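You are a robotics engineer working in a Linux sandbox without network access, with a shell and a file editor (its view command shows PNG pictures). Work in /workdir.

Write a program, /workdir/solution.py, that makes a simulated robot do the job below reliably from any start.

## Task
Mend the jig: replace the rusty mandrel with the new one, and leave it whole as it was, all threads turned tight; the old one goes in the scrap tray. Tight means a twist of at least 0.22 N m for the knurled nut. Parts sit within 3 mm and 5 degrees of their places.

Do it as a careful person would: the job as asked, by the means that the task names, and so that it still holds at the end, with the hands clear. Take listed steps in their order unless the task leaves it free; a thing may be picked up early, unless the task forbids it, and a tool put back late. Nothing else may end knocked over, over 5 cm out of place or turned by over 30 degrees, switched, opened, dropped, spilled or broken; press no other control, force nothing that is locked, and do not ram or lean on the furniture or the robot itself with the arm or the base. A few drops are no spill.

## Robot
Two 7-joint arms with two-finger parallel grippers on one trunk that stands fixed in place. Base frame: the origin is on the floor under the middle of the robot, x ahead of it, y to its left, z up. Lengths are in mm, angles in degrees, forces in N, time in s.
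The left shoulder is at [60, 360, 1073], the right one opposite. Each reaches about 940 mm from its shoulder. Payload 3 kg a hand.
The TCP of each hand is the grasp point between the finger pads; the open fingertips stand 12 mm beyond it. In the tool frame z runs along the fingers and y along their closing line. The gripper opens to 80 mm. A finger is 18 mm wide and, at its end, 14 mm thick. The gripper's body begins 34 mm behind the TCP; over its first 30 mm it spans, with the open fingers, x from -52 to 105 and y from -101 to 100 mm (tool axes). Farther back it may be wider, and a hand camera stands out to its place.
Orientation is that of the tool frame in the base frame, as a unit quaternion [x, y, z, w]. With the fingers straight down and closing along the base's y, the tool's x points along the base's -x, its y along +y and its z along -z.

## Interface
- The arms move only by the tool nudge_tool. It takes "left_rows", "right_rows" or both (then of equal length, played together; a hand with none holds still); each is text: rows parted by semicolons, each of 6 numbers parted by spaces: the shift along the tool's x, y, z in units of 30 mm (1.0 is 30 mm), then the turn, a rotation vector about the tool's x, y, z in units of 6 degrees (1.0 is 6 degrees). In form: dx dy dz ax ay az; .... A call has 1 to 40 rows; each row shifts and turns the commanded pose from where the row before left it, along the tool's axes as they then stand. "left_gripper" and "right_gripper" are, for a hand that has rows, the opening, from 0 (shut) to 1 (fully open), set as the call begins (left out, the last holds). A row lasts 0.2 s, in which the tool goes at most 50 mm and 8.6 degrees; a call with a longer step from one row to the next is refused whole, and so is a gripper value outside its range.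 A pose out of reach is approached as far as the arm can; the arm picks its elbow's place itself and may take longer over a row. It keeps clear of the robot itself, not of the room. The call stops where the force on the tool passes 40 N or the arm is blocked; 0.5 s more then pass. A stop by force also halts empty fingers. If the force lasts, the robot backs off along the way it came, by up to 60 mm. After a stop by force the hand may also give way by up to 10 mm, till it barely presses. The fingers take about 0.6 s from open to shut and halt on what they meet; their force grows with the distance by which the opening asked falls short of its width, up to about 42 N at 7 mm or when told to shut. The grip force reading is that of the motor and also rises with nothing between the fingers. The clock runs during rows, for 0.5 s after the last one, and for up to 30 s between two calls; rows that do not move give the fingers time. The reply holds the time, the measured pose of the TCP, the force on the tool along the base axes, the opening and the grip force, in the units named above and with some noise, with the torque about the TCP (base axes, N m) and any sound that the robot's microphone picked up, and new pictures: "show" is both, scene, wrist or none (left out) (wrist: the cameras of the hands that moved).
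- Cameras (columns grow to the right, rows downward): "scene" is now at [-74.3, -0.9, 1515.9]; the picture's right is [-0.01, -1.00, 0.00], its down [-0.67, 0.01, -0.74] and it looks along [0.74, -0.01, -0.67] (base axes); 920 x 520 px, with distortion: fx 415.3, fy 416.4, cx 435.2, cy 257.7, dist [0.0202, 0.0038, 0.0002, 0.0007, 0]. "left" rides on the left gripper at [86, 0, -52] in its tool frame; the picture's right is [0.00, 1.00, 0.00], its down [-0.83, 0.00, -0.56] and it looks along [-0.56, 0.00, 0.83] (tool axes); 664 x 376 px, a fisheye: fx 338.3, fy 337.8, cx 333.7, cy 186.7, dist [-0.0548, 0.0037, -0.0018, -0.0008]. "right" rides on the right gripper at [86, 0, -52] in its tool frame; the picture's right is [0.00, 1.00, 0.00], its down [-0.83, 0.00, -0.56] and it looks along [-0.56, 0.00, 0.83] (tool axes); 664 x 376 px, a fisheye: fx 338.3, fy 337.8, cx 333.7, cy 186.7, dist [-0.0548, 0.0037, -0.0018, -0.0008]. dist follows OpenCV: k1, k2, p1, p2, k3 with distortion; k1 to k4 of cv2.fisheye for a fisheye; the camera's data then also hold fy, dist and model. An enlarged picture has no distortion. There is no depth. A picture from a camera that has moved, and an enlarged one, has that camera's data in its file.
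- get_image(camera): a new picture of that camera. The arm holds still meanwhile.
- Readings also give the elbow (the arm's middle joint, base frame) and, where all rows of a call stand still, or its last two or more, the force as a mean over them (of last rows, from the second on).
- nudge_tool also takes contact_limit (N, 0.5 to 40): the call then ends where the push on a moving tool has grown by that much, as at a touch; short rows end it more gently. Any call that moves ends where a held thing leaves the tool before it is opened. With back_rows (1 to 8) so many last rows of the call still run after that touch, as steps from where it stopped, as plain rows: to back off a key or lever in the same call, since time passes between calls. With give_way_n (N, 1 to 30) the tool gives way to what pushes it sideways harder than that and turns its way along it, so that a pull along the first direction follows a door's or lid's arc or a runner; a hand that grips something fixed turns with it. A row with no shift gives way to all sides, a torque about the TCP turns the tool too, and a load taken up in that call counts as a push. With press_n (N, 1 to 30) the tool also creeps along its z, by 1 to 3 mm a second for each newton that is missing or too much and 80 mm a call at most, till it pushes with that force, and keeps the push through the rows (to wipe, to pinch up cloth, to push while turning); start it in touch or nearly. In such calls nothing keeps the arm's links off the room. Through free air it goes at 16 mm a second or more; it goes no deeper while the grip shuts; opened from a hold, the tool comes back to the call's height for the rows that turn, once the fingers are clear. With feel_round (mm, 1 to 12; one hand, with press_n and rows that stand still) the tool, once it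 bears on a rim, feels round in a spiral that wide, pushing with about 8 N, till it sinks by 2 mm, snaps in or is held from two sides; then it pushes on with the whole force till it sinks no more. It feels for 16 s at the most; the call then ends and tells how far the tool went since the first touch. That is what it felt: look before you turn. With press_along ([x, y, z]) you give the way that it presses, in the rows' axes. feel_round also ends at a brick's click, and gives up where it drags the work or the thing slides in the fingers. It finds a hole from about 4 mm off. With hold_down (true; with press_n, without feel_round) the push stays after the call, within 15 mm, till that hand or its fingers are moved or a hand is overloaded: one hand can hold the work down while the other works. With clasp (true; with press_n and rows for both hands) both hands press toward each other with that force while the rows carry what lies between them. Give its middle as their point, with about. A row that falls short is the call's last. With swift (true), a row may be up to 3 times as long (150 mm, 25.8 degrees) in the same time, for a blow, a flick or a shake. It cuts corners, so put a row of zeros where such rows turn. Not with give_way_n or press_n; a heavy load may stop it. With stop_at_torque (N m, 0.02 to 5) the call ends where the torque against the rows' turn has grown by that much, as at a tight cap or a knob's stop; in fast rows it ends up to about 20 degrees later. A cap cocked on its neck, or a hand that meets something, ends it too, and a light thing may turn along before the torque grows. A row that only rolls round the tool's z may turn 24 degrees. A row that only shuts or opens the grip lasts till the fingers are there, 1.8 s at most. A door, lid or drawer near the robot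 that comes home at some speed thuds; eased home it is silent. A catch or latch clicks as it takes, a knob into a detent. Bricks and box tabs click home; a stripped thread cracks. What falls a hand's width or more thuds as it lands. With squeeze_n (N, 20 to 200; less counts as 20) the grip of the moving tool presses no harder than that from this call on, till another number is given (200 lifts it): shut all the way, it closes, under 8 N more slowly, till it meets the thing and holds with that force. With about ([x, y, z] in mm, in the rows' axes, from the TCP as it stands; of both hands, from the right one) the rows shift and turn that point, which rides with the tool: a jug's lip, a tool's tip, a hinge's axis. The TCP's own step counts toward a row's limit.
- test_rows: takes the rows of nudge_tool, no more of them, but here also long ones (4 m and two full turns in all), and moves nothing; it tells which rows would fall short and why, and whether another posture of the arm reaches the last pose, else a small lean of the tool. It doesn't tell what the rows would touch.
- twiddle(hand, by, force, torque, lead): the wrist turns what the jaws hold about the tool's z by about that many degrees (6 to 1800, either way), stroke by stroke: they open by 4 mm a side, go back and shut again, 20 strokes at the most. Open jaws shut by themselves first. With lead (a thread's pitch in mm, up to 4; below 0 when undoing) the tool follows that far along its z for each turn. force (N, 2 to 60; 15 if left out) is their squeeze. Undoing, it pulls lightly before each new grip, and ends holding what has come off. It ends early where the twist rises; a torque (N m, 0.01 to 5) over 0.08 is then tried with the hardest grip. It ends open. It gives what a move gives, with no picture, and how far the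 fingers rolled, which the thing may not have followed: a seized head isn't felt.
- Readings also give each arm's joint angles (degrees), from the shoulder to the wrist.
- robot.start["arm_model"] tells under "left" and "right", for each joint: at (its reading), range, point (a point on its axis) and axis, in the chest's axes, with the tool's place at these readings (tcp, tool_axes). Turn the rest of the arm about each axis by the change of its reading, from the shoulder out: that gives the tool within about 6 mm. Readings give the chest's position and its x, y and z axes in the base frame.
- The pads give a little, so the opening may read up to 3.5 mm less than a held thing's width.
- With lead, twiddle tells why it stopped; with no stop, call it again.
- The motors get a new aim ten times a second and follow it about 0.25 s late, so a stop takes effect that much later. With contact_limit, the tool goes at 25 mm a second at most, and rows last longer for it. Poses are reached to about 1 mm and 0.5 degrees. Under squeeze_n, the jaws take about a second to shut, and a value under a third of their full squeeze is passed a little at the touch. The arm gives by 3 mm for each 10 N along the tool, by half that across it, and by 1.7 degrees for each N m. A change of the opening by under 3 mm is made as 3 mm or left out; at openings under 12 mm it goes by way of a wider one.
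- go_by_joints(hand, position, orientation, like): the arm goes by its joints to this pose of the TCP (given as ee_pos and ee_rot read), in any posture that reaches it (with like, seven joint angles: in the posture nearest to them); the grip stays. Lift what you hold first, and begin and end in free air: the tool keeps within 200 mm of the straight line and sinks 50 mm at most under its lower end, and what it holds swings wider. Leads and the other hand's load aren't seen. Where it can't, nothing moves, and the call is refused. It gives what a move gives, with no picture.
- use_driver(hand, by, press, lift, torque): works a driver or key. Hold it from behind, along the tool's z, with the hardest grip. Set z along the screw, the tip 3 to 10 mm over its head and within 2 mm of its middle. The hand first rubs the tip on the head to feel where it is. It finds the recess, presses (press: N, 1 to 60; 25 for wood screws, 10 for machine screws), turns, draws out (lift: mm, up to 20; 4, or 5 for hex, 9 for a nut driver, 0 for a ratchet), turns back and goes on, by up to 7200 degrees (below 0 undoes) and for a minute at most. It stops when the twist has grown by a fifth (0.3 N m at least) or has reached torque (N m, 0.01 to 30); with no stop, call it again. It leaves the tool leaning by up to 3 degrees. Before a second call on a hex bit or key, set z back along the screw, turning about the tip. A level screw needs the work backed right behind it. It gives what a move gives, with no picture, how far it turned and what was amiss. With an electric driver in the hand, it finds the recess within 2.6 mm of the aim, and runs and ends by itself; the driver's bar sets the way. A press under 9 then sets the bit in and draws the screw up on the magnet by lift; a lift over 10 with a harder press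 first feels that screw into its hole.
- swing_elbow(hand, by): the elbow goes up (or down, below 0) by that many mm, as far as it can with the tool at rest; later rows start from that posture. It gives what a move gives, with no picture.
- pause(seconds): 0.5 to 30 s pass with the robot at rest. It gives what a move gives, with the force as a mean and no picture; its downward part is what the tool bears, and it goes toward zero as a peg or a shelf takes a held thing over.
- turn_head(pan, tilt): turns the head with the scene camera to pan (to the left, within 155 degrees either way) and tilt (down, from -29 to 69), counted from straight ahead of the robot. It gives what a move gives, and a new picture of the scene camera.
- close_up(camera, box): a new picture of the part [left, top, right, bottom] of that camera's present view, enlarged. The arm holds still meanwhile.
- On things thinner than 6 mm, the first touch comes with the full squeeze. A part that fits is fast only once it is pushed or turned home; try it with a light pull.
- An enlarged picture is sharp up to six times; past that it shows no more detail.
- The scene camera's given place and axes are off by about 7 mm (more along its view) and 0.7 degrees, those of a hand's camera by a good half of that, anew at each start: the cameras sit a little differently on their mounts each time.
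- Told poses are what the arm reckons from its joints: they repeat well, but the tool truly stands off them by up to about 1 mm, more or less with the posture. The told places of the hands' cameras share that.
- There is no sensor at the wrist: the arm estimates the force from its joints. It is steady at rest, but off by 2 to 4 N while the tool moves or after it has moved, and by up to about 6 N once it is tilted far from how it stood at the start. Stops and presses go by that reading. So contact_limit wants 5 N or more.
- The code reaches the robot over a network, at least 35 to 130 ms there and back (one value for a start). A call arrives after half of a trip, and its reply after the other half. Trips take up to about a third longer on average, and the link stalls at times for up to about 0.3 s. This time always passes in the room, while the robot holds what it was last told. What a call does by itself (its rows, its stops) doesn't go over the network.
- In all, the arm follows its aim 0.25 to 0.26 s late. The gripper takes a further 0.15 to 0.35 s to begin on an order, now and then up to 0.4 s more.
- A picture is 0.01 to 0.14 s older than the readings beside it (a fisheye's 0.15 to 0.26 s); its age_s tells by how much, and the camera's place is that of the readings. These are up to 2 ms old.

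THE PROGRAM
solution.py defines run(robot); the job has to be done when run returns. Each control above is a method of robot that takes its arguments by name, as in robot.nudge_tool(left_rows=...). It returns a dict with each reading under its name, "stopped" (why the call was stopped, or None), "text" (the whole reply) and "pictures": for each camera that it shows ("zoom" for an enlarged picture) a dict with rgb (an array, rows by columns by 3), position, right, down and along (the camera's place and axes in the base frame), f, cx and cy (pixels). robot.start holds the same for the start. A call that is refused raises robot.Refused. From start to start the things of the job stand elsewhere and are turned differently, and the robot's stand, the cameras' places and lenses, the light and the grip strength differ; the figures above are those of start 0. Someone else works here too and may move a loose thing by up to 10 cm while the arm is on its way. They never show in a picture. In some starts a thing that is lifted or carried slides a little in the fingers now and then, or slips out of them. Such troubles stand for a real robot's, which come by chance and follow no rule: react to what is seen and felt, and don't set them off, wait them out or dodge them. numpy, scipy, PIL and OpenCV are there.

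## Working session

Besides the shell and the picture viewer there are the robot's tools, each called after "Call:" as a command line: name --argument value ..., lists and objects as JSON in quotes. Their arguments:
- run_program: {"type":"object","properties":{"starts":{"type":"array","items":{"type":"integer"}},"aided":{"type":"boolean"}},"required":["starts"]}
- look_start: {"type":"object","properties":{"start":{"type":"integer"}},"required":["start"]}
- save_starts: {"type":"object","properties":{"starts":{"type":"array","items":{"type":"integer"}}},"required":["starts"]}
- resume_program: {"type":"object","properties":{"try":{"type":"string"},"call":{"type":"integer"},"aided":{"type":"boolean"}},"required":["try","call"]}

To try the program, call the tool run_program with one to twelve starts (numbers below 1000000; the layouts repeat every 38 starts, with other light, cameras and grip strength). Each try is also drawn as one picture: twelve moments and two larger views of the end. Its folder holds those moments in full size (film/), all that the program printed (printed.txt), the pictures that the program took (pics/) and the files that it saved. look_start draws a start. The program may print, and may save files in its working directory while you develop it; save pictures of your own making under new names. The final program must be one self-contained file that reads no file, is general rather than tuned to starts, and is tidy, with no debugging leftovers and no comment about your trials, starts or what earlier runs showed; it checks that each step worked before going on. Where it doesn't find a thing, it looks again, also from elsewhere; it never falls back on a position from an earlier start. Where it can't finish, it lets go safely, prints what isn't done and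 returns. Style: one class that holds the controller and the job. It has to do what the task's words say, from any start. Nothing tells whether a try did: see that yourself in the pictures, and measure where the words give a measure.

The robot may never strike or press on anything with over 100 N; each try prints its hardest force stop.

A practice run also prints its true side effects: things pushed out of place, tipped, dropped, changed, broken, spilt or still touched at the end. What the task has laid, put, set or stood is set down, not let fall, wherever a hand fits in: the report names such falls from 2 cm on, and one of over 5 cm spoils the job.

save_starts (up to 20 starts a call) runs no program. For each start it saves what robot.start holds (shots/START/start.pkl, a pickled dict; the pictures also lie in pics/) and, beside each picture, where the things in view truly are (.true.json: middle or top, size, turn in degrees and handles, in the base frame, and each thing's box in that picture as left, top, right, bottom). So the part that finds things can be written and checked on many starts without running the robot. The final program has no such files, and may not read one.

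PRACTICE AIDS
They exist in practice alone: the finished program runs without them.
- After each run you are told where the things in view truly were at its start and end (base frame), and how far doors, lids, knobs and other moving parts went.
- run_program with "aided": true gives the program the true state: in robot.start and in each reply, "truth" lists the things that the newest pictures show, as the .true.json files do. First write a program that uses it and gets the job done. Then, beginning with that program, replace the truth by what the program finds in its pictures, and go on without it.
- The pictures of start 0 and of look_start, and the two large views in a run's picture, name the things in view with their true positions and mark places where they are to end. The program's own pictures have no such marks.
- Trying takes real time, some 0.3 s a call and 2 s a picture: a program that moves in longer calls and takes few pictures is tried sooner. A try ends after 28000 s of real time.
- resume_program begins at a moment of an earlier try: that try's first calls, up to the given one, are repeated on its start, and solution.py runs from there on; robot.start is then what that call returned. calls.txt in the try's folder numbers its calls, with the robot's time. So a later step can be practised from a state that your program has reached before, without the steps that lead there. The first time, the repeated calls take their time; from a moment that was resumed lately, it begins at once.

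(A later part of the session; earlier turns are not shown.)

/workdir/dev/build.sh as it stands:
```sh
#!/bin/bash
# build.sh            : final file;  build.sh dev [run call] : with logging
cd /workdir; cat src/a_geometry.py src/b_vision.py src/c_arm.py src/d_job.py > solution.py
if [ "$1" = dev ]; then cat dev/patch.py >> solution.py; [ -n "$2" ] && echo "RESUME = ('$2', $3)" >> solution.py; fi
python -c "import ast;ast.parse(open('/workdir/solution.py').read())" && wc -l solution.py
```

```bash
cd /workdir; cat src/c_arm.py; sed -n 1,440p src/d_job.py
```

```text
# -------------------------------------------------------------------------------------- arms

Arm = namedtuple("Arm", "at limits points axes tool shoulder")
SIDES = {"left": 1, "right": -1}
HOME = np.array([0, 10, 0, 115, 0, 55, 0])
LEAST_BENDS = np.array([-np.inf, -12, -np.inf, 0, -np.inf, 3, -np.inf])
SEEDS = np.array([[20, 40, 0, 90, *wrist, roll] for wrist in ((0, 60), (-130, 40), (130, 40))
                  for roll in (-150, -45, 60)])


def arm_of(start, hand):
    model = start["arm_model"][hand]
    chest = pose(start["chest position"], np.transpose(start["chest axes"]))
    axes = np.array([unit(chest[:3, :3] @ axis) for axis in model["axis"]])
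    tool = pose(model["tcp"], Rotation.from_matrix(np.transpose(model["tool_axes"])).as_matrix())
    return Arm(np.array(model["at"]), np.array(model["range"]), apply(chest, model["point"]),
               axes, chest @ tool, apply(chest, (60, 360 * SIDES[hand], 0)))


def forward(arm, joints):
    """For rows of joint angles: the tool's poses, the joints' effects on it, the elbow's heights."""
    chain, points, axes = np.tile(np.eye(4), (len(joints), 1, 1)), [], []
    for point, axis, change in zip(arm.points, arm.axes, np.radians(joints - arm.at).T):
        points.append(chain[:, :3, :3] @ point + chain[:, :3, 3])
        axes.append(chain[:, :3, :3] @ axis)
        link = np.tile(np.eye(4), (len(joints), 1, 1))
        link[:, :3, :3] = Rotation.from_rotvec(np.outer(change, axis)).as_matrix()
        link[:, :3, 3] = point - link[:, :3, :3] @ point
        chain = chain @ link
    tools, points, axes = chain @ arm.tool, np.stack(points, 1), np.stack(axes, 1)
    slopes = np.concatenate([np.cross(axes, tools[:, None, :3, 3] - points) / 300, axes], 2)
    return tools, slopes, points[:, 3, 2]


def inverse(arm, goal, joints, rounds):
    """Leads rows of joint angles to a pose, and gives the degrees left to the nearest limit.

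    The shoulder and the wrist count as at a limit where they are straight.
    """
    low, high = np.maximum(arm.limits[:, 0], LEAST_BENDS), arm.limits[:, 1]
    for k in range(rounds + 4):
        tools, slopes, _ = forward(arm, joints)
        turns = Rotation.from_matrix(goal[..., :3, :3] @ tools[:, :3, :3].transpose(0, 2, 1))
        miss = np.hstack([(goal[..., :3, 3] - tools[:, :3, 3]) / 300, turns.as_rotvec()])
        push = np.exp(np.minimum(0, low - joints) / 18) - np.exp((joints - high) / 18)
        step = (0.6 * push - 0.002 * joints * (np.arange(7) == 2)) * (k < rounds)
        left = miss - np.einsum("nji,nj->ni", slopes, step)
        square = slopes.transpose(0, 2, 1) @ slopes + 1e-3 * np.eye(6)
        step += (slopes @ np.linalg.solve(square, left[..., None]))[..., 0]
        step /= np.maximum(1, np.abs(step).max(axis=1, keepdims=True) / 0.35)
        joints = np.clip(joints + np.degrees(step), *arm.limits.T)
    slack = np.minimum(joints - low, high - joints).min(axis=1)
    return joints, np.where(np.linalg.norm(miss, axis=1) < 0.005, slack, -np.inf)


def follow(arm, joints, goals):
    """The postures in which straight moves from a posture end, and their slack."""
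    start = forward(arm, joints[None])[0][0]
    turns = Rotation.from_matrix(goals[:, :3, :3] @ start[:3, :3].T).as_rotvec()
    joints, passed = np.tile(joints, (len(goals), 1)), True
    for share in np.linspace(0, 1, 9)[1:]:
        between = start + share * (goals - start)
        between[:, :3, :3] = Rotation.from_rotvec(share * turns).as_matrix() @ start[:3, :3]
        joints, slack = inverse(arm, between, joints, 2)
        passed &= slack > 2
    return joints, np.where(passed, slack, -np.inf)


def postures(arm, joints, goals, detour, probes):
    """For each goal the best posture and its ease, which is its slack there and nearby.

    A posture that no straight move leads to costs the detour, and is tried for the first goals
    only. The probes are further poses, counted from the goal, that the arm has to reach.
    """
    first = np.arange(min(len(goals), 80))
    which = np.r_[np.arange(len(goals)), np.repeat(first, len(SEEDS))]
    tools = goals[which]
    others = inverse(arm, tools[len(goals):], np.tile(SEEDS, (len(first), 1)), 22)
    joints, slack = map(np.concatenate, zip(follow(arm, joints, goals), others))
    farther, higher = tools.copy(), pose(110 * Z) @ tools
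    farther[:, :3, 3] += 0.012 * (tools[:, :3, 3] - arm.shoulder)
    for nearby in (farther, higher, *[tools @ probe for probe in probes]):
        live = slack > 4
        if live.any():
            slack[live] = np.minimum(slack[live], inverse(arm, nearby[live], joints[live], 2)[1])
    ease = np.where(slack > 4, np.minimum(slack, 25), -np.inf)
    ease[len(goals):] -= detour
    order = np.lexsort((-ease, which))
    best = order[np.searchsorted(which[order], np.arange(len(goals)))]
    return joints[best], ease[best]


# --------------------------------------------------------------------------------------- job

Hold = namedtuple("Hold", "name grip first")     # the tool in the part's frame, now and at first
Choice = namedtuple("Choice", "score index tool joints")
Pick = namedtuple("Pick", "score hand place grip joints")

WORK_AREA = [(x, y, BENCH_HEIGHT) for x in (500, 1000) for y in (-480, 480)]
PARKS = {hand: pose((620, 380 * side, 1020), pointing(180, 90)) for hand, side in SIDES.items()}
WAITING_Y = 330
STROKE = 16
NUT_TOUCH = 32.3    # from the nut's axis to the TCP, as the shut fingertips touch the knurl
TIGHT_DRAG = 17     # N along the knurl, which is 0.3 N m
HOPS = [0 * X] + [radius * heading(azimuth) for radius in (1.8, 3.4)
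                  for azimuth in (0, 180, 60, 240, 120, 300)]


class Trouble(Exception):
    """A step did not go as planned."""


class Mender:
    """Works both arms and does the job."""

    def __init__(self, robot):
        self.robot, self.state = robot, dict(robot.start)
        self.arms = {hand: arm_of(robot.start, hand) for hand in SIDES}
        self.aims = {hand: self.tool(hand) for hand in SIDES}      # the commanded poses
        self.lenses = robot.start["pictures"]
        self.mounts = {hand: np.linalg.inv(self.tool(hand)) @ eye_of(self.lenses[hand])
                       for hand in SIDES}
        self.head = eye_of(self.lenses["scene"])
        self.fixes = {}                       # how each camera truly sits on its mount
        self.places, self.doubts = {}, {}     # where the things are believed to be
        self.holds, self.lost = {}, set()
        self.first_view = self.bench = None
        self.hands = list(SIDES)              # the one that is to work the nut comes first
        self.active = self.hands[0]
        self.tight = self.checked = False
        self.random, self.whim = np.random.default_rng(0), 0

    # What is known.

    def tool(self, hand):
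        rotation = Rotation.from_quat(self.state[f"{hand}_ee_rot"]).as_matrix()
        return pose(self.state[f"{hand}_ee_pos"], rotation)

    def width(self, hand):
        return self.state[f"{hand}_grip_width"]

    def joints(self, hand):
        return np.array(self.state[f"{hand}_joint angles"], float)

    def bench_level(self):
        return self.places["jig"][2, 3] if "jig" in self.places else BENCH_HEIGHT

    def holder_of(self, name):
        return next((hand for hand, hold in self.holds.items() if hold.name == name), None)

    def free_hands(self):
        return [hand for hand in self.hands if hand not in self.holds]

    def others(self, *names):
        return [name for name in self.places if name not in names and name not in self.lost]

    def pieces(self, names):
        return [part for name in names for part in placed(SHAPES[name], self.places[name])]

    def obstacles(self, *ignored):
        points = [apply(self.places[name], SKINS[name]) for name in self.others(*ignored)]
        return np.vstack([self.bench.walls if self.bench else np.zeros((0, 3)), *points])

    def within(self, carrier, place):
        return np.linalg.inv(self.places[carrier]) @ place

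    def in_tray(self, place):
        return (np.abs(self.within("tray", place)[:3, 3]) < (90, 46, 24)).all()

    def carrier(self, name):
        """The thing that a part stands in or lies in, if any."""
        if name not in PARTS or name in self.lost or self.holder_of(name):
            return None
        for carrier, seats in (("jig", [pose()]), ("holder", HOLDER_SEATS)):
            if carrier in self.places:
                place = self.within(carrier, self.places[name])
                near = min(np.linalg.norm((place - seat)[:2, 3]) for seat in seats)
                if near < 10 and abs(place[2, 2]) > 0.9:
                    return carrier
        return "tray" if "tray" in self.places and self.in_tray(self.places[name]) else None

    def seat(self, name, rise=0):
        return self.places["jig"] @ pose((SEATS[name] + rise) * Z)

    def rise(self, name):
        """How far a part is above its seat in the jig."""
        return self.within("jig", self.places[name])[2, 3] - SEATS[name]

    def seated(self, name):
        if self.carrier(name) != "jig":
            return False
        angle = min(apart(place, self.seat(name))[1] for place in alike(name, self.places[name]))
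        return abs(self.rise(name)) < 3 and angle < 5

    def in_way(self, name):
        """Whether a part is still in a hand, or where the hands work on the jig."""
        points = apply(self.places[name], SKINS[name])
        return name not in self.lost and (
            self.holder_of(name) or gap(WORKING_ROOM, self.places["jig"], points) < -5)

    def nut_aside(self):
        if self.holder_of("nut"):
            return abs(self.places["nut"][1, 3]) > WAITING_Y - 20
        return not self.in_way("nut")

    # Moving.

    def call(self, control, **arguments):
        """Uses a control of the robot and keeps track of what the hands hold."""
        reply = getattr(self.robot, control)(**arguments)
        self.state.update(reply)
        if reply["stopped"] or "press_n" in arguments:
            self.aims[self.active] = self.tool(self.active)
        for hand, (name, grip, _) in list(self.holds.items()):
            self.places[name] = self.tool(hand) @ np.linalg.inv(grip)
            if self.width(hand) < PARTS[name].widths[0]:
                del self.holds[hand]
                self.lost.add(name)
                raise Trouble(f"the {NAMES[name]} slipped out of the fingers")
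        return reply

    def play(self, hand, way, **options):
        """Leads a hand through poses, and tells why it stopped if it did."""
        self.active = hand
        for k in range(0, len(way), 40):
            rows = rows_of([self.aims[hand], *way[k:k + 40]])
            self.aims[hand] = way[k:k + 40][-1]
            stopped = self.call("nudge_tool", **{f"{hand}_rows": rows}, **options)["stopped"]
            if stopped:
                return stopped
        return None

    def drive(self, hand, way):
        """Leads a hand through free air, and sees that it gets there."""
        for _ in range(2):
            stopped = self.play(hand, way)
            if not stopped and (apart(self.tool(hand), way[-1]) < (3, 2)).all():
                return
            self.aims[hand] = self.tool(hand)
            if stopped or apart(self.tool(hand), way[-1])[0] > 30:
                break
            way = line(self.aims[hand], way[-1], 6, 3)
        raise Trouble(f"the {hand} hand did not get to its goal ({stopped or 'it fell short'})")

    def move(self, hand, goal):
        self.drive(hand, line(self.aims[hand], goal, 12, 4))

    def feel(self, hand, goal, step, limit, enough):
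        """Moves gently till the goal or a touch, and tells whether it came near enough.

        The force reading drifts, so an early stop is tried once more, a little more firmly.
        """
        start = self.aims[hand]
        for push in (limit, limit + 3):
            self.play(hand, line(self.aims[hand], goal, step), contact_limit=push)
            if apart(self.tool(hand), goal)[0] < enough:
                return True
            self.play(hand, line(self.tool(hand), start, 2)[:1])
        return False

    def spread(self, hand, opening):
        self.play(hand, [self.aims[hand]], **{f"{hand}_gripper": min(1, opening / 80)})

    def lift_elbow(self, hand):
        """Brings the elbow back up, for it sinks as the arm works and straightens the wrist."""
        arm, joints = self.arms[hand], self.joints(hand)[None]
        better = inverse(arm, forward(arm, joints)[0], joints, 30)[0]
        rise = float(forward(arm, better)[2][0] - forward(arm, joints)[2][0])
        if rise > 15:
            self.call("swing_elbow", hand=hand, by=rise)

    def route(self, hand, goal):
        """A way along the straight line to a pose, raised wherever something is near."""
        start, hold = self.aims[hand], self.holds.get(hand)
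        body = hand_shape(round(self.width(hand)))
        if hold:
            body = body + placed(SHAPES[hold.name], np.linalg.inv(hold.grip))
        obstacles = self.obstacles(hold and hold.name)
        pace = 20 if hold else 35
        steps, lifts = [start, *line(start, goal, pace, 7)], []
        for step in steps:
            lifts.append(max(0, self.bench_level() + 25 - lowest(body, step)))
            while gap(body, shifted(step, lifts[-1] * Z), obstacles) < 15:
                lifts[-1] += 6
        lifts = maximum_filter1d(lifts, 3)
        lifts = np.minimum(np.maximum.accumulate(lifts), np.maximum.accumulate(lifts[::-1])[::-1])
        steps = [shifted(step, lift * Z) for step, lift in zip(steps, lifts)]
        return [*line(start, steps[0], pace / 2), *through([steps[0], *steps], 1.3 * pace),
                *through([steps[-1], steps[-1], goal], pace / 2)]

    def passable(self, hand, way):
        rows = rows_of([self.aims[hand], *way[::-1][::len(way) // 40 + 1][::-1]])
        return "every row is in reach" in self.robot.test_rows(**{f"{hand}_rows": rows})["text"]

    def drawn_in(self, hand, place, reach, height):
        """The pose, brought within a reach of the shoulder and to a height over the bench."""
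        outward = (place[:3, 3] - self.arms[hand].shoulder) * (1, 1, 0)
        back = max(0, np.linalg.norm(outward) - reach) * unit(outward)
        return shifted(place, (self.bench_level() + height - place[2, 3]) * Z - back)

    def swing(self, hand, goal, like):
        """Changes to the posture that suits a goal, by short hops of the joints high in the air."""
        arm = self.arms[hand]
        self.drive(hand, self.route(hand, self.drawn_in(hand, self.aims[hand], 660, 300)))
        change = follow(arm, like, self.drawn_in(hand, goal, 660, 300)[None])[0] - self.joints(hand)
        hops = int(np.abs(change).max() / 70) + 1
        between = self.joints(hand) + change * np.arange(1, hops + 1)[:, None] / hops
        for tool, joints in zip(forward(arm, between)[0], between):
            tool[2, 3] = max(tool[2, 3], self.bench_level() + 300)
            self.call("go_by_joints", hand=hand, position=tool[:3, 3].tolist(), like=joints.tolist(),
                      orientation=Rotation.from_matrix(tool[:3, :3]).as_quat().tolist())
            self.aims[hand] = self.tool(hand) if self.state["stopped"] else tool

    def travel(self, hand, goal, like):
        """Goes to a pose and ends in about that posture."""
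        ends, slack = follow(self.arms[hand], self.joints(hand), goal[None])
        way = self.route(hand, goal)
        if slack[0] < 0 or np.abs(ends[0] - like).max() > 90 or not self.passable(hand, way):
            self.swing(hand, goal, like)
            way = self.route(hand, goal)
            if not self.passable(hand, way):
                raise Trouble(f"the {hand} arm can't reach its goal")
        self.drive(hand, way)
        self.lift_elbow(hand)

    def park(self, *hands):
        for hand in hands:
            if hand not in self.holds and apart(self.tool(hand), PARKS[hand])[0] > 20:
                self.travel(hand, PARKS[hand], HOME)

    def make_way(self, hand):
        self.park(*[other for other in SIDES if other != hand])

    # Looking.

    def view(self, camera, points=None):
        """An enlarged picture that holds the points, or all that a hand's camera sees."""
        lens, eye = self.lenses[camera], self.head
        if camera in SIDES:
            self.call("pause", seconds=0.5)
            eye = self.tool(camera) @ self.mounts[camera]
        part = [0, 0, *lens["rgb"].shape[1::-1]]
        if points is not None:
            part = box_round(lens, apply(np.linalg.inv(eye), points))
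        picture = self.robot.close_up(camera=camera, box=part)["pictures"]["zoom"]
        return View(np.log(np.float32(picture["rgb"]) + 15),
                    eye_of(picture) @ self.fixes.get(camera, pose()), picture["f"],
                    np.array([picture["cx"], picture["cy"]]))

    def overview(self, pan):
        self.head = eye_of(self.call("turn_head", pan=pan, tilt=42)["pictures"]["scene"])
        return self.view("scene", apply(turned(pan * Z), WORK_AREA))

    def calibrate(self, camera, view, shape, place, errors, blockers=()):
        """Learns how a camera truly sits, from a shape whose pose is known. Corrects the view."""
        found = match(view, shape, place,
                      moves_about(view.eye[:3, 3], np.eye(3), place) * np.repeat(errors, 3), blockers)
        if found.quality < 0.5:
            raise Trouble(f"the {camera} camera could not be checked")
        eye = place @ np.linalg.inv(found.place) @ view.eye
        self.fixes[camera] = self.fixes.get(camera, pose()) @ np.linalg.inv(view.eye) @ eye
        return view._replace(eye=eye)

    def blockers(self, *names):
        """What may hide the named things. The tray is too shallow to count."""
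        covers = [placed(finger_cover(self.width(hand), 16), self.tool(hand)) for hand in SIDES]
        return sum(covers, self.pieces(self.others("tray", *names)))

    def locate(self, view, name, guesses, least):
        """Puts a thing where it best fits the picture. A guess is a pose and its errors."""
        blockers = self.blockers(name)
        fits = [match(view, SHAPES[name], *guess, blockers) for guess in guesses]
        fits = [found for found in fits if found.quality > least and self.vacant(name, found.place)]
        if not fits:
            return False
        place, self.doubts[name], *_ = max(fits, key=lambda found: found.score)
        if name in self.places and name not in PARTS:
            place = nearest(alike(name, place), self.places[name])
            for rider in [rider for rider in self.places if self.carrier(rider) == name]:
                self.places[rider] = place @ self.within(name, self.places[rider])
        self.places[name] = place
        self.lost.discard(name)
        return True

    def vacant(self, name, place):
        """Whether a mandrel can be at a place, without being the other one."""
        twin = {"old": "new", "new": "old"}.get(name)
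        return twin not in self.others() or (apart(place, self.places[twin])[0] > 25
                                             or place[:3, 2] @ self.places[twin][:3, 2] < 0.9)

    def locate_held(self, view, hand):
        """Sees how a part sits in the fingers, where it may have slid or swung."""
        hold, tool, guesses = self.holds[hand], self.tool(hand), []
        for grip, out, down, swing in ((hold.grip, 1.5, 1.5, 1.2), (hold.first, 4, 7, 6)):
            place = tool @ np.linalg.inv(grip)
            axes = np.column_stack([np.cross(tool[:3, 1], place[:3, 2]), tool[:3, 1], place[:3, 2]])
            guesses.append((place, moves_about(apply(tool, 3 * Z), axes, place)
                            * (out, 0.5, down, 0.5, swing, 0.5)))
        if not self.locate(view, hold.name, guesses, 0.5):
            raise Trouble(f"the {NAMES[hold.name]} can't be made out in the fingers")
        self.holds[hand] = hold._replace(grip=self.within(hold.name, tool))

    def look(self, hand, *names):
        """Renews the poses of things with a hand's camera, those of their carriers first."""
        if hand not in self.fixes:
            self.spread(hand, 46)
            marks, tool = pad_marks(self.width(hand)), self.tool(hand)
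            view = self.view(hand, apply(tool, [(x, y, 0) for x in (-12, 24) for y in (-42, 42)]))
            self.calibrate(hand, view, marks, tool, (4.5, 0.3),
                           placed(finger_cover(self.width(hand), 1.5), tool))
        names = list(dict.fromkeys([*filter(None, map(self.carrier, names)), *names]))
        view = self.view(hand, np.vstack([apply(self.places[name], SKINS[name]) for name in names]))
        for name in names:
            errors = np.linalg.cholesky(self.doubts[name] + doubt_of(1, 0.6, 0.2, 0.4))
            if self.holder_of(name):
                self.locate_held(view, hand)
            elif not self.locate(view, name, [(self.places[name], errors)], 0.55) and name != "jig":
                self.lost.add(name)
                raise Trouble(f"the {NAMES[name]} is not where it was expected")

    def overlook(self, hand, point):
        """Brings a hand's camera high over the bench in front of a point."""
        outward = point - self.arms[hand].shoulder
        azimuth = np.degrees(np.arctan2(outward[1], outward[0]))
        tool = pose(point - 100 * heading(azimuth), pointing(180 + azimuth, 90))
        self.make_way(hand)
        self.travel(hand, self.drawn_in(hand, tool, 700, 240), HOME)

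    def niches(self, name):
        """The places in the jig and in the holder where a part may stand."""
        if name == "rest":
            return [self.seat(name), *[self.seat(name, 16) @ turned(yaw * Z) for yaw in (0, -6, 6)],
                    *[self.seat(name, -3) @ turned(yaw * Z) for yaw in range(25, 160, 8)]]
        if name == "nut":
            return [self.seat(name, THREAD_LENGTH)]
        seats = HOLDER_SEATS if name == "new" and "holder" in self.others() else []
        return [self.places["holder"] @ seat for seat in seats] + [self.seat(name)]

    def find(self, view, name):
        """Searches a picture for a thing that is lost or not yet known."""
        def tried(places, errors, least):
            guesses = []
            for place in places:
                dots = apply(place, SKINS[name][::5])
                if np.mean(framed(view, project(view, dots)[0], 0)
                           & ~hidden(view.eye[:3, 3], dots, self.blockers(name))) > 0.4:
                    guesses.append((place, np.sqrt(errors)))
            return self.locate(view, name, guesses, least)

        def anywhere():
            centre = self.places.get(name, self.places["jig"])[:3, 3] * (1, 1, 0)
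            stances = [turned(yaw * Z) @ stance for stance in STANCES[name]
                       for yaw in yaws_of(name, stance)]
            return search(view, SHAPES[name], stances, centre + self.bench_level() * Z,
                          260 if name in self.places else 480)

        if name in PARTS:
            found = (tried(self.niches(name), doubt_of(1.5, 2, 1.5, 3), 0.55)
                     or tried(anywhere(), doubt_of(7, 7, 9, 6), 0.68))
        else:
            found = tried(anywhere(), doubt_of(5, 0.7, 0.3, 3), 0.68)
        if found:
            sway = apart(self.places[name], view.eye)[0] / 300
            self.doubts[name] += doubt_of(sway, 0.3, 0.1, sway / 3)

    def views(self):
        """Pictures of the bench, from one place after another."""
        if not self.bench:
            yield self.first_view
        elif self.active in self.fixes:
            yield self.view(self.active)
        self.park(*SIDES)
        yield self.overview(0)
        for hand in self.free_hands():
            for aside in (0, 250):
                self.overlook(hand, self.places["jig"][:3, 3] + aside * SIDES[hand] * Y)
                self.look(hand, "jig")
                yield self.view(hand)
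        self.park(*SIDES)
        for pan in (25, -25):
            yield self.overview(pan)

    def find_lost(self):
        for view in self.views():
            for name in [name for name in NAMES if name in self.lost]:
                self.find(view, name)
            if not self.lost:
                return
        raise Trouble("can't find the " + " and the ".join(NAMES[name] for name in self.lost))

    def survey(self):
        """Finds the jig from afar and from near, and corrects the scene camera by it."""
        whole, stances = SHAPES["whole"], [turned(yaw * Z) for yaw in yaws_of("jig", pose())]
        self.park(*SIDES)
        for pan in (0, 30, -30):
            view = self.overview(pan)
            guesses = search(view, whole, stances, 750 * heading(pan) + BENCH_HEIGHT * Z, 500)
            fits = [match(view, whole, guess, np.diag([5, 5, 8, 0.2, 0.2, 3])) for guess in guesses]
            found = max(fits, key=lambda found: found.score, default=None)
            if found and found.quality > 0.5:
                break
        else:
            raise Trouble("can't find the jig")
        self.places, self.doubts = {"whole": found.place}, {"whole": doubt_of(12, 12, 0.1, 2)}
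        self.lost = set()
        self.overlook(self.hands[0], found.place[:3, 3])
        self.look(self.hands[0], "whole")
        jig = self.places["whole"]
        self.first_view = self.calibrate("scene", view, whole, jig, (7, 0.5))
        self.places = {"jig": jig, **{name: jig @ STACK[name] for name in STACK}}
        self.doubts = {name: doubt_of(0.5, 0.5, 0.2, 0.4) for name in self.places}
        self.lost = {"holder", "tray", "new"}

    def map_bench(self):
        centre = self.places["jig"][:3, 3] * (1, 0, 1)
        self.bench = bench_map(self.first_view, centre, self.pieces(self.others()))
        self.hands.sort(key=lambda hand: SIDES[hand] * self.within("jig", self.places["new"])[1, 3])

    # Planning. A goal is a pair of a cost and a part's pose.

    def seats(self, name):
        rises = (THREAD_LENGTH, 12, 18, 24) if name == "nut" else (0,)
        return [(rise - rises[0], self.seat(name, rise) @ turned(yaw * Z))
                for rise in rises for yaw in range(0, 360, 180 if name == "rest" else 5)]

    def tray_places(self):
        return [((abs(along) + abs(yaw)) / 2,
                 self.places["tray"] @ pose((along, 0, TRAY_FLOOR), turn((end + yaw) * Z)) @ LYING)
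                for end in (0, 180) for yaw in (0, -8, 8, -16, 16) for along in (0, -14, 14)]
```

```bash
cd /workdir; sed -n 441,880p src/d_job.py
```

```text
    def spots(self, name, stance, bias):
        """Free places on the bench, the near ones first. A bias adds to the cost of points."""
        taken = self.pieces(self.others(name)) + placed(WORKING_ROOM, self.places["jig"])
        here = self.places[name][:3, 3]
        return free_places(self.bench, taken, name, stance, lambda points: (
            bias(points) + 0.05 * np.linalg.norm(points - here, axis=1)))

    def bench_places(self, name):
        """Where to lay a part. Ground that both arms reach is kept for passing a mandrel on."""
        def bias(points):
            reach = np.max([np.linalg.norm((points - arm.shoulder)[:, :2], axis=1)
                            for arm in self.arms.values()], axis=0)
            if name == "rest" and not self.tight:
                return 0.3 * np.maximum(0, 800 - reach)
            return 30 + 0.6 * np.maximum(0, reach - 730)

        return self.spots(name, PARTS[name].laid, bias)

    def choose(self, hand, joints, tools, costs, body, obstacles, detour, probes=()):
        """Of some poses for a hand, the one that is cheap, easy to reach and has room, if any."""
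        costs = costs + self.random.normal(0, self.whim, len(costs))
        far = np.linalg.norm(tools[:, :3, 3] - self.arms[hand].shoulder, axis=1) > 1000
        low = lowest(body, tools) < np.minimum(lowest(body[:2], tools), self.bench_level() + 3) - 1
        costs[far | low] = np.inf
        order = np.argsort(costs)[:np.isfinite(costs).sum()]
        if not len(order):
            return None
        reached, ease = postures(self.arms[hand], joints, tools[order], detour, probes)
        scores, best = ease - costs[order], None
        for k in np.argsort(-scores)[:np.isfinite(scores).sum()]:
            if best and scores[k] + 24 <= best.score:
                break
            room = gap(body, tools[order[k]], obstacles)
            score = scores[k] + 3 * min(room, 8)
            if room > 1 and (not best or score > best.score):
                best = Choice(score, order[k], tools[order[k]], reached[k])
        return best

    def plan_put(self, hand, name, place, grip, joints, goals):
        """The best goal for a part that a hand holds at a place, if it reaches one."""
        if not goals:
            return None
        costs, places = map(np.array, zip(*goals))
        turns = np.degrees(Rotation.from_matrix(places[:, :3, :3] @ place[:3, :3].T).magnitude())
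        return self.choose(hand, joints, over_ground(name, places, grip)[0], costs + 0.1 * turns,
                           swept_hand(round(PARTS[name].widths[1]) + 7), self.obstacles(name), 30)

    def plan_held(self, name, goals):
        hand = self.holder_of(name)
        return self.plan_put(hand, name, self.places[name], self.holds[hand].grip,
                             self.joints(hand), goals)

    def plan_pick(self, name, goals, hands):
        """The best hand and grip with which to bring a part to one of the goals, if any."""
        frames, obstacles, best = np.array(alike(name, self.places[name])), self.obstacles(), None
        for (k, hand), (rank, grip) in itertools.product(enumerate(hands),
                                                         enumerate(PARTS[name].grips)):
            tools, lifts = over_ground(name, frames, grip)
            costs = np.where(lifts < 9, 3 * lifts + 10 * k + 6 * rank, np.inf)
            pick = self.choose(hand, self.joints(hand), tools, costs,
                               swept_hand(PARTS[name].opening), obstacles, 3)
            if not pick or best and pick.score + 49 < best.score:
                continue
            frame = frames[pick.index]
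            put = self.plan_put(hand, name, frame, np.linalg.inv(frame) @ pick.tool, pick.joints, goals)
            if put and (not best or pick.score + put.score > best.score):
                best = Pick(pick.score + put.score, hand, frame, grip, pick.joints)
        return best

    # Handling parts.

    def inspect(self, hand, name, tool, joints):
        """Looks at a part from a distance, with the hand already turned as for the grip."""
        mount, middle = self.mounts[hand], self.places[name][:3, 3]
        options = list(itertools.product((230, 290), (0, 12, -12, -22)))
        tools = [pose(middle, tool[:3, :3]) @ pose(-apply(mount, distance * turn(up * X) @ Z))
                 for distance, up in options]
        choice = self.choose(hand, joints, np.array(tools), 2.0 * np.arange(len(tools)),
                             placed(hand_shape(60), pose(10 * Z)), self.obstacles(), np.inf)
        if choice:
            self.make_way(hand)
            self.travel(hand, choice.tool, choice.joints)
            self.look(hand, name)

    def face(self, hand, name, grip, joints):
        """Brings the open hand in front of a part, looking again till the part's pose is sure."""
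        def front():
            return over_ground(name, self.places[name], grip)[0] @ pose(-STANDOFF * Z)

        self.make_way(hand)
        self.spread(hand, PARTS[name].opening)
        self.travel(hand, front(), joints)
        for _ in range(3):
            self.look(hand, name)
            change = apart(self.aims[hand], front())[0]
            if change > 20:
                break
            self.move(hand, front())
            if change < 5:
                return
        raise Trouble(f"the {NAMES[name]} lies otherwise than it seemed")

    def grasp(self, hand, name, tool):
        """Comes in along the fingers and shuts them."""
        if not self.feel(hand, tool, 3, 8, 4):
            raise Trouble(f"something is in the way of the grip on the {NAMES[name]}")
        self.spread(hand, 0)
        low, high = PARTS[name].widths
        if not low < self.width(hand) < high:
            self.doubts[name] += doubt_of(4, 3, 3, 4)
            raise Trouble(f"the fingers missed the {NAMES[name]}")

    def back_off(self, hand):
        """Opens the fingers a little and draws them back."""
        self.spread(hand, self.width(hand) + 11)
        self.holds.pop(hand, None)
        self.play(hand, line(self.aims[hand], self.aims[hand] @ pose(-STANDOFF * Z), 9))

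    def release(self, hand, place):
        """Lets go of a part that should come to rest at a place, and sees where it did."""
        name = self.holds.pop(hand).name
        self.places[name] = place
        fitted = self.carrier(name) == "jig"
        self.doubts[name] = doubt_of(0.3, 1, 0.4, 0.3) if fitted else doubt_of(3, 2, 2, 3)
        self.back_off(hand)
        self.look(hand, name)

    def fetch(self, name, goals):
        """Gets a part into a hand: for one of the goals, or else to lay it where that can be done."""
        if not self.holder_of(name):
            hands = self.free_hands()
            for near in (False, True):
                pick = (self.plan_pick(name, goals(), hands)
                        or self.plan_pick(name, self.bench_places(name), hands))
                if not pick:
                    raise Trouble(f"no hand can take the {NAMES[name]}")
                hands, self.places[name] = [pick.hand], pick.place
                if not near:
                    self.inspect(pick.hand, name, pick.place @ pick.grip, pick.joints)
            self.face(pick.hand, name, pick.grip, pick.joints)
            tool = over_ground(name, self.places[name], pick.grip)[0]
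            self.grasp(pick.hand, name, tool)
            self.holds[pick.hand] = Hold(name, *[self.within(name, tool)] * 2)
        self.make_way(self.holder_of(name))
        return self.holder_of(name)

    def lay(self, name, goals):
        """Sets a part down at one of the goals, or else on a free spot of the bench."""
        hand = self.fetch(name, goals)
        for height in (50, 20):
            options = goals()
            put = self.plan_held(name, options)
            if not put:
                options = self.bench_places(name)
                put = self.plan_held(name, options)
            if not put:
                raise Trouble(f"there is no place to lay the {NAMES[name]}")
            place = options[put.index][1]
            self.travel(hand, shifted(put.tool, height * Z), put.joints)
            if height > 20:
                self.look(hand, *(("tray", name) if self.in_tray(place) else (name,)))
        if not self.feel(hand, shifted(put.tool, -5 * Z), 1.5, 7, 9):
            raise Trouble(f"something is in the way of the {NAMES[name]}")
        self.release(hand, place)

    def present(self, name, heights):
        """Brings a part over its seat and lowers it by stages, looking and correcting at each.

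        Gives the hand and the seat in the jig's frame. If the grip won't do for the seat, the
        part is laid down to be taken anew.
        """
        hand, goals = self.fetch(name, lambda: self.seats(name)), self.seats(name)
        put = self.plan_held(name, goals)
        if not put:
            self.lay(name, lambda: [])
            raise Trouble(f"the {NAMES[name]} needs another grip")
        seat = self.within("jig", goals[put.index][1])
        self.travel(hand, self.aim(hand, seat, heights[0]), put.joints)
        for height in heights[1:]:
            self.look(hand, "jig", name)
            self.move(hand, shifted(self.aim(hand, seat, 0), (self.rise(name) - seat[2, 3]
                                                              + SEATS[name]) * Z))
            if not self.feel(hand, self.aim(hand, seat, height), 5, 7, 4):
                raise Trouble(f"the {NAMES[name]} caught on the way to its seat")
        return hand, seat

    def aim(self, hand, seat, height):
        """The tool's pose that holds its part at a height over a seat in the jig."""
        return self.places["jig"] @ pose(height * Z) @ seat @ self.holds[hand].grip

    # Turning the nut. The posts and the mandrel leave the hand only a short stroke, so the nut
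    # is loosened and tightened in the grip, and run along its thread with the fingertips.

    def nut_grip(self, azimuth):
        rise = np.clip(self.rise("nut"), 0, THREAD_LENGTH)
        return self.seat("nut", rise) @ turned(azimuth * Z) @ PARTS["nut"].grips[0]

    def fingertips(self, azimuth, press, left):
        """The pose in which the shut fingertips press so far into the nut's side."""
        return (self.seat("nut") @ turned(azimuth * Z)
                @ pose((press - NUT_TOUCH, left, 0), pointing(0, 20)))

    def face_nut(self):
        """Brings a hand in front of the nut, from the side with the most room to turn it."""
        azimuths, back = np.arange(-42, 28, 2), np.linalg.inv(self.nut_grip(0))
        grips = [back @ self.nut_grip(azimuth) for azimuth in (STROKE / 2, STROKE)]
        rolls = [back @ self.fingertips(0, press, left) for press in (3, -4) for left in (-16, 16)]
        opening = PARTS["nut"].opening
        body = sum([placed(hand_shape(opening), place) for place in grips]
                   + [placed(hand_shape(5), place) for place in rolls], swept_hand(opening))
        for hand in self.free_hands():
            choice = self.choose(hand, self.joints(hand), np.array([*map(self.nut_grip, azimuths)]),
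                                 0.2 * np.abs(azimuths + STROKE / 2), body,
                                 self.obstacles("nut", "old" if self.seated("old") else "new"
                                                if self.seated("new") else None), 3, grips[1:])
            if choice:
                azimuth = azimuths[choice.index]
                self.places["nut"] = self.seat("nut", self.rise("nut")) @ turned(azimuth * Z)
                self.inspect(hand, "nut", choice.tool, choice.joints)
                self.face(hand, "nut", PARTS["nut"].grips[0], choice.joints)
                return hand, azimuth
        raise Trouble("no hand has room to turn the nut")

    def strokes(self, hand, azimuth, sense, count):
        """Turns the nut in the grip: anticlockwise from above for sense 1."""
        arc = [self.nut_grip(azimuth + by) for by in np.linspace(0, STROKE, 9)]
        self.spread(hand, PARTS["nut"].opening)
        if not self.feel(hand, arc[0], 3, 8, 4):
            raise Trouble("something is in the way of the grip on the nut")
        for _ in range(count):
            self.play(hand, line(self.aims[hand], arc[::sense][0], 12, 4))
            self.spread(hand, 0)
            self.play(hand, arc[::sense][1:])
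            self.spread(hand, PARTS["nut"].opening)
        self.play(hand, line(self.aims[hand], arc[0], 12, 4))
        self.move(hand, arc[0] @ pose(-STANDOFF * Z))

    def roll(self, hand, azimuth, sense, count):
        """Rolls the nut with the fingertips, by about a quarter turn each time."""
        cycle = [self.fingertips(azimuth, press, sense * left) for press, left in (
            (3, 14), (3, 14), (3, 7), (3, -4), (3, -14), (-4, -14), (-4, 0), (-4, 14))]
        self.spread(hand, 0)
        for done in range(0, count, 5):
            self.move(hand, cycle[-1])
            if self.play(hand, cycle * min(5, count - done)):
                self.move(hand, self.aims[hand] @ pose(-8 * Z))
        self.move(hand, self.nut_grip(azimuth) @ pose(-STANDOFF * Z))
        self.lift_elbow(hand)

    def resists(self, hand, azimuth):
        """Whether the nut stands a drag along its knurl that is well over the torque asked."""
        self.spread(hand, 0)
        self.move(hand, self.fingertips(azimuth, -4, -8))
        self.call("pause", seconds=0.5)
        free, press = np.array(self.state[f"{hand}_contact_force"]), 7
        for left in (-8, *range(-8, 20, 3)):
            goal = self.fingertips(azimuth, press, left)
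            self.play(hand, line(self.aims[hand], goal, 2) + [goal] * 2)
            force = free - self.state[f"{hand}_contact_force"]
            push, drag = force @ heading(azimuth), force @ heading(azimuth + 90)
            if drag > TIGHT_DRAG:
                break
            press += np.clip((25 - push) / 4, -3, 3)
        self.play(hand, line(self.aims[hand], self.tool(hand) @ pose(-8 * Z), 5))
        self.move(hand, self.nut_grip(azimuth) @ pose(-STANDOFF * Z))
        return drag > TIGHT_DRAG

    def gauge_nut(self, hand):
        """How far the nut stands above its seat now."""
        self.spread(hand, PARTS["nut"].opening)
        self.doubts["nut"] = doubt_of(0.1, 3, 0.3, 0.1)
        self.look(hand, "nut")
        return self.rise("nut")

    # The steps of the job.

    def take_nut_off(self):
        if self.carrier("nut") == "jig":
            self.unscrew_nut()
        hand = self.fetch("nut", lambda: self.seats("nut"))
        goals = self.spots("nut", pose(44 * Z), lambda points: (
            np.where(SIDES[hand] * points[:, 1] > WAITING_Y, 0, np.inf)))
        wait = self.plan_held("nut", goals)
        if wait:
            self.travel(hand, wait.tool, wait.joints)
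        else:
            self.lay("nut", lambda: [])

    def unscrew_nut(self):
        hand, azimuth = self.face_nut()
        for _ in range(4):
            left = np.clip(THREAD_LENGTH - self.rise("nut"), 0, THREAD_LENGTH)
            if left > 3:
                self.strokes(hand, azimuth, 1, 1)
            self.roll(hand, azimuth, 1, round(3 * left) + 4)
            if self.gauge_nut(hand) > THREAD_LENGTH - 2:
                self.grasp(hand, "nut", self.nut_grip(azimuth))
                if self.feel(hand, shifted(self.tool(hand), 10 * Z), 2, 10, 4):
                    self.holds[hand] = Hold("nut", *PARTS["nut"].grips[:1] * 2)
                    self.call("pause", seconds=0.5)
                    return
                self.back_off(hand)
        raise Trouble("the nut does not come off")

    def fit_mandrel(self):
        hand, seat = self.present("new", (58, 25))
        for hop in HOPS:
            self.look(hand, "jig", "new")
            self.move(hand, shifted(self.aim(hand, seat, 22), hop))
            if self.feel(hand, shifted(self.aim(hand, seat, -2), hop), 1.5, 6, 10):
                self.release(hand, self.places["jig"] @ seat)
                return
            self.move(hand, self.aim(hand, seat, 25))
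        raise Trouble("the new mandrel does not go into the jig")

    def put_nut_on(self):
        hand, seat = self.present("nut", (130, 25))
        self.look(hand, "jig", "nut")
        self.move(hand, self.aim(hand, seat, 20))
        if not self.feel(hand, self.aim(hand, seat, -2), 1.5, 6, 12):
            raise Trouble("the nut does not slide down the mandrel")
        self.release(hand, self.places["jig"] @ seat @ pose(
            (SEATS["nut"] + THREAD_LENGTH - seat[2, 3]) * Z))

    def tighten_nut(self):
        hand, azimuth = self.face_nut()
        for _ in range(5):
            left = np.clip(self.rise("nut"), 0, THREAD_LENGTH)
            self.roll(hand, azimuth, -1, round(3 * left) + 5)
            if self.gauge_nut(hand) < 2:
                self.strokes(hand, azimuth, -1, 3)
                self.tight = self.resists(hand, azimuth)
                if self.tight:
                    return
        raise Trouble("the nut does not come tight")

    def put_rest_back(self):
        hand, seat = self.present("rest", (115, 22))
        for _ in range(3):
            self.look(hand, "jig", "rest")
            self.move(hand, self.aim(hand, seat, 18))
            down = self.tool(hand)[2, :3] * -1
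            self.play(hand, [self.aims[hand]] * 2, press_n=10, feel_round=4,
                      press_along=down.tolist())
            if self.rise("rest") < 5:
                self.release(hand, self.places["jig"] @ seat)
                return
            self.move(hand, self.aim(hand, seat, 22))
        raise Trouble("the paper rest does not go onto its pins")

    def check(self):
        """Takes the hands away and sees from afar that the parts are where they belong."""
        self.park(*SIDES)
        view = self.overview(0)
        for name in ("rest", "new", "old"):
            if not self.locate(view, name, [(self.places[name], np.sqrt(doubt_of(2, 1, 1, 1)))], 0.35):
                self.lost.add(name)
        self.checked = not self.lost

    # The job.

    def recover(self):
        """Frees the hand that was at work, unless it holds a part, and lets all come to rest."""
        hand = self.active
        if hand not in self.holds and self.tool(hand)[2, 3] < self.bench_level() + 130:
            back = self.tool(hand) @ pose(-STANDOFF * Z)
            if gap(hand_shape(round(self.width(hand)) + 11), back, self.obstacles()) > 1:
                self.back_off(hand)
            else:
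                self.spread(hand, self.width(hand) + 11)
        self.call("pause", seconds=2)

    def attempt(self, action):
        """Runs an action, and tells whether it got through."""
        try:
            action()
            return True
        except (Trouble, self.robot.Refused) as trouble:
            print(f"{self.state['time_s']:.0f} s: {trouble}")
            return False

    def steps(self):
        """The steps in their order: words, whether it is done, what does it, whether it is vital."""
        return [
            ("find the jig", lambda: self.first_view, self.survey, True),
            ("find all the things", lambda: not self.lost, self.find_lost, self.lost != {"old"}),
            ("map the bench", lambda: self.bench, self.map_bench, True),
            ("lay the paper rest aside", lambda: self.tight or not self.in_way("rest"),
             lambda: self.lay("rest", lambda: self.bench_places("rest")), True),
            ("take the nut off", lambda: self.seated("new") or self.nut_aside(),
             self.take_nut_off, True),
            ("take the rusty mandrel out", lambda: self.tight or not self.in_way("old"),
             lambda: self.lay("old", lambda: self.tray_places() + self.bench_places("old")), True),
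            ("fit the new mandrel", lambda: self.seated("new"), self.fit_mandrel, True),
            ("put the nut on", lambda: self.carrier("nut") == "jig", self.put_nut_on, True),
            ("tighten the nut", lambda: self.tight, self.tighten_nut, True),
            ("lay the rusty mandrel in the scrap tray", lambda: self.carrier("old") == "tray",
             lambda: self.lay("old", self.tray_places), False),
            ("put the paper rest back", lambda: self.seated("rest"), self.put_rest_back, True),
            ("check the result", lambda: self.checked, self.check, True),
        ]

    def mend(self):
        """Does the first step that is open, again and again, so that a mishap is made good."""
        failures, given_up = Counter(), []
        while True:
            due = (step for step in self.steps() if step[0] not in given_up and not step[1]())
            words, done, action, vital = next(due, (None,) * 4)
            if not words:
                break
            self.whim = 3 * failures[words]
            if not self.attempt(action):
                self.attempt(self.recover)
            elif done():
                continue
            failures[words] += 1
            if failures[words] == 6:
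                given_up.append(words)
                if vital:
                    break
        for name, *_ in list(self.holds.values()):
            self.attempt(lambda: self.lay(name, lambda: []))
        self.attempt(lambda: self.park(*SIDES))
        if given_up:
            print("Not done, and what depends on it: " + "; ".join(given_up) + ".")
        else:
            print("The jig is mended, and the rusty mandrel lies in the scrap tray.")


def run(robot):
    Mender(robot).mend()
```

```bash
cd /workdir; dev/build.sh dev; ls runs | tail -5; du -sh runs; df -h . | tail -1
```

```text
1638 solution.py
024_start22
025_start0
025_start16
025_start2
025_start22
1.6G	runs
/dev/vda        252G  3.2G   79G   4% /
```

Call:
run_program --starts '[0,2,3,4,16,22]' --aided true

```text
start 0: the program ran to its end; ended at 495 s after 258 calls; force stops 1, the hardest at 40 N; side effects: none; picture: runs/026_start0/film.png
truly, at the start (base frame, mm): new mandrel middle [802.0, -197.0, 798.0], turned -68.0 degrees; paper rest middle [785.0, -30.0, 782.0], turned -90.0 degrees; knurled nut middle [785.0, -30.0, 764.0], turned -90.0 degrees; rusty mandrel middle [785.0, -30.0, 810.0], turned -90.0 degrees; scrap tray top [795.0, 173.0, 724.0], turned -55.0 degrees; scrap tray middle [795.0, 173.0, 735.0], turned -55.0 degrees; mandrel holder middle [830.0, -185.0, 735.0], turned -68.0 degrees
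truly, at the end (base frame, mm): new mandrel middle [785.0, -30.0, 810.0], turned -59.0 degrees; paper rest middle [691.0, -212.0, 726.0], turned -74.0 degrees; knurled nut middle [785.0, -30.0, 764.0], turned 156.0 degrees; rusty mandrel middle [794.0, 169.0, 730.0], turned 125.0 degrees; scrap tray top [796.0, 171.0, 724.0], turned -54.0 degrees; scrap tray middle [796.0, 171.0, 735.0], turned -54.0 degrees; catch tray middle [795.0, 535.0, 731.0], turned -90.0 degrees; leaflet middle [1084.0, 107.0, 853.0], turned -101.0 degrees; top plate middle [680.0, 580.0, 732.0], turned -90.0 degrees; mandrel holder middle [829.0, -185.0, 735.0], turned -68.0 degrees; hand wheel middle [787.0, 660.0, 747.0], turned 112.0 degrees; steel roller middle [850.0, 652.0, 743.0], turned 5.0 degrees; roller rest middle [845.0, 660.0, 732.0], turned -90.0 degrees; brass roller middle [907.0, 660.0, 745.0], turned 0.0 degrees
256 s: the right hand did not get to its goal (it fell short)
443 s: the rusty mandrel is not where it was expected
dev stop

start 2: the program ran to its end; ended at 521 s after 282 calls; force stops 1, the hardest at 40 N; side effects: rol rusty is still touched; picture: runs/026_start2/film.png
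truly, at the start (base frame, mm): new mandrel middle [655.0, -162.0, 798.0], turned -95.0 degrees; paper rest middle [735.0, -30.0, 782.0], turned -90.0 degrees; knurled nut middle [735.0, -30.0, 764.0], turned -90.0 degrees; rusty mandrel middle [735.0, -30.0, 810.0], turned -90.0 degrees; scrap tray top [767.0, 250.0, 724.0], turned -88.0 degrees; mandrel holder middle [685.0, -165.0, 735.0], turned -95.0 degrees; scrap tray middle [767.0, 250.0, 735.0], turned -88.0 degrees
truly, at the end (base frame, mm): new mandrel middle [735.0, -31.0, 810.0], turned -96.0 degrees; paper rest middle [725.0, -323.0, 726.0], turned -89.0 degrees; knurled nut middle [735.0, -30.0, 764.0], turned -65.0 degrees; rusty mandrel middle [780.0, 251.0, 780.0], turned 106.0 degrees; scrap tray top [767.0, 250.0, 724.0], turned -88.0 degrees; scrap tray middle [767.0, 250.0, 735.0], turned -88.0 degrees; catch tray middle [745.0, 535.0, 731.0], turned -90.0 degrees; mandrel holder middle [685.0, -165.0, 735.0], turned -95.0 degrees; top plate middle [630.0, 580.0, 732.0], turned -90.0 degrees; leaflet middle [1020.0, -62.0, 853.0], turned -85.0 degrees; steel roller middle [800.0, 652.0, 743.0], turned 5.0 degrees; hand wheel middle [737.0, 660.0, 747.0], turned 112.0 degrees; roller rest middle [795.0, 660.0, 732.0], turned -90.0 degrees; brass roller middle [857.0, 660.0, 745.0], turned 0.0 degrees
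506 s: the rusty mandrel can't be made out in the fingers
514 s: the rusty mandrel can't be made out in the fingers
dev stop

start 3: the program ran to its end; ended at 396 s after 194 calls; force stops 1, the hardest at 40 N; side effects: none; picture: runs/026_start3/film.png
truly, at the start (base frame, mm): new mandrel middle [693.0, -205.0, 798.0], turned -99.0 degrees; paper rest middle [735.0, -30.0, 782.0], turned -90.0 degrees; knurled nut middle [735.0, -30.0, 764.0], turned -90.0 degrees; rusty mandrel middle [735.0, -30.0, 810.0], turned -90.0 degrees; scrap tray top [723.0, 214.0, 724.0], turned -86.0 degrees; mandrel holder middle [723.0, -210.0, 735.0], turned -99.0 degrees; scrap tray middle [723.0, 214.0, 735.0], turned -86.0 degrees
truly, at the end (base frame, mm): new mandrel middle [735.0, -30.0, 810.0], turned -90.0 degrees; paper rest middle [835.0, -370.0, 726.0], turned -105.0 degrees; knurled nut middle [688.0, 116.0, 728.0], turned 102.0 degrees; rusty mandrel middle [723.0, 215.0, 730.0], turned -85.0 degrees; scrap tray top [722.0, 216.0, 724.0], turned -85.0 degrees; mandrel holder middle [723.0, -210.0, 735.0], turned -99.0 degrees; scrap tray middle [722.0, 216.0, 735.0], turned -85.0 degrees; leaflet middle [1004.0, 25.0, 853.0], turned -74.0 degrees
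279 s: the knurled nut slipped out of the fingers
389 s: no hand can take the knurled nut
dev stop

start 4: the program ran to its end; ended at 565 s after 306 calls; force stops 1, the hardest at 40 N; side effects: rol rusty is still touched; picture: runs/026_start4/film.png
truly, at the start (base frame, mm): new mandrel middle [820.0, -338.0, 798.0], turned -53.0 degrees; paper rest middle [735.0, -80.0, 782.0], turned -90.0 degrees; knurled nut middle [735.0, -80.0, 764.0], turned -90.0 degrees; rusty mandrel middle [735.0, -80.0, 810.0], turned -90.0 degrees; scrap tray top [823.0, 93.0, 724.0], turned -97.0 degrees; scrap tray middle [823.0, 93.0, 735.0], turned -97.0 degrees; catch tray middle [745.0, 485.0, 731.0], turned -90.0 degrees; top plate middle [630.0, 530.0, 732.0], turned -90.0 degrees
truly, at the end (base frame, mm): new mandrel middle [735.0, -80.0, 810.0], turned -33.0 degrees; paper rest middle [625.0, -277.0, 726.0], turned -75.0 degrees; knurled nut middle [735.0, -80.0, 764.0], turned 82.0 degrees; rusty mandrel middle [808.0, 97.0, 779.0], turned -98.0 degrees; scrap tray top [823.0, 93.0, 724.0], turned -97.0 degrees; scrap tray middle [823.0, 93.0, 735.0], turned -97.0 degrees; leaflet middle [1082.0, -119.0, 853.0], turned -85.0 degrees; mandrel holder middle [844.0, -320.0, 735.0], turned -53.0 degrees; catch tray middle [745.0, 485.0, 731.0], turned -90.0 degrees
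48 s: the paper rest slipped out of the fingers
183 s: the knurled nut slipped out of the fingers
dev stop

start 16: the program ran to its end; ended at 223 s after 118 calls; force stops 0; side effects: rol nut is still touched; picture: runs/026_start16/film.png
truly, at the start (base frame, mm): new mandrel middle [808.0, -273.0, 798.0], turned -73.0 degrees; paper rest middle [735.0, -30.0, 782.0], turned -90.0 degrees; knurled nut middle [735.0, -30.0, 764.0], turned -90.0 degrees; rusty mandrel middle [735.0, -30.0, 810.0], turned -90.0 degrees; scrap tray top [658.0, -165.0, 724.0], turned -144.0 degrees; scrap tray middle [658.0, -165.0, 735.0], turned -144.0 degrees
truly, at the end (base frame, mm): new mandrel middle [808.0, -273.0, 798.0], turned -73.0 degrees; paper rest middle [740.0, 172.0, 726.0], turned -92.0 degrees; knurled nut middle [742.0, 332.0, 767.0], turned 153.0 degrees; rusty mandrel middle [659.0, -165.0, 730.0], turned -145.0 degrees; scrap tray top [659.0, -166.0, 724.0], turned -144.0 degrees; scrap tray middle [659.0, -166.0, 735.0], turned -144.0 degrees; mandrel holder middle [837.0, -265.0, 735.0], turned -73.0 degrees; catch tray middle [745.0, 535.0, 731.0], turned -90.0 degrees; top plate middle [630.0, 580.0, 732.0], turned -90.0 degrees; hand wheel middle [737.0, 660.0, 747.0], turned 112.0 degrees; steel roller middle [800.0, 652.0, 743.0], turned 5.0 degrees; roller rest middle [795.0, 660.0, 732.0], turned -90.0 degrees; brass roller middle [857.0, 660.0, 745.0], turned 0.0 degrees; thumb nut middle [663.0, 687.0, 728.0], turned -90.0 degrees; thumb nut middle [605.0, 687.0, 728.0], turned -90.0 degrees; leaflet middle [1047.0, 45.0, 853.0], turned -86.0 degrees
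173 s: the right arm can't reach its goal
180 s: the right arm can't reach its goal
dev stop

start 22: the program ran to its end; ended at 567 s after 299 calls; force stops 1, the hardest at 40 N; side effects: none; picture: runs/026_start22/film.png
truly, at the start (base frame, mm): new mandrel middle [661.0, -192.0, 798.0], turned -122.0 degrees; paper rest middle [785.0, -80.0, 782.0], turned -90.0 degrees; knurled nut middle [785.0, -80.0, 764.0], turned -90.0 degrees; rusty mandrel middle [785.0, -80.0, 810.0], turned -90.0 degrees; scrap tray top [758.0, 209.0, 724.0], turned -77.0 degrees; scrap tray middle [758.0, 209.0, 735.0], turned -77.0 degrees; mandrel holder middle [687.0, -208.0, 735.0], turned -122.0 degrees; top plate middle [680.0, 530.0, 732.0], turned -90.0 degrees; catch tray middle [795.0, 485.0, 731.0], turned -90.0 degrees
truly, at the end (base frame, mm): new mandrel middle [785.0, -81.0, 810.0], turned -124.0 degrees; paper rest middle [803.0, -371.0, 726.0], turned -90.0 degrees; knurled nut middle [785.0, -80.0, 764.0], turned -81.0 degrees; rusty mandrel middle [748.0, 206.0, 730.0], turned 98.0 degrees; scrap tray top [758.0, 209.0, 724.0], turned -77.0 degrees; scrap tray middle [758.0, 209.0, 735.0], turned -77.0 degrees; leaflet middle [1046.0, -17.0, 853.0], turned -106.0 degrees; mandrel holder middle [687.0, -208.0, 735.0], turned -122.0 degrees
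474 s: the rusty mandrel is not where it was expected
520 s: the rusty mandrel is not where it was expected
dev stop
```

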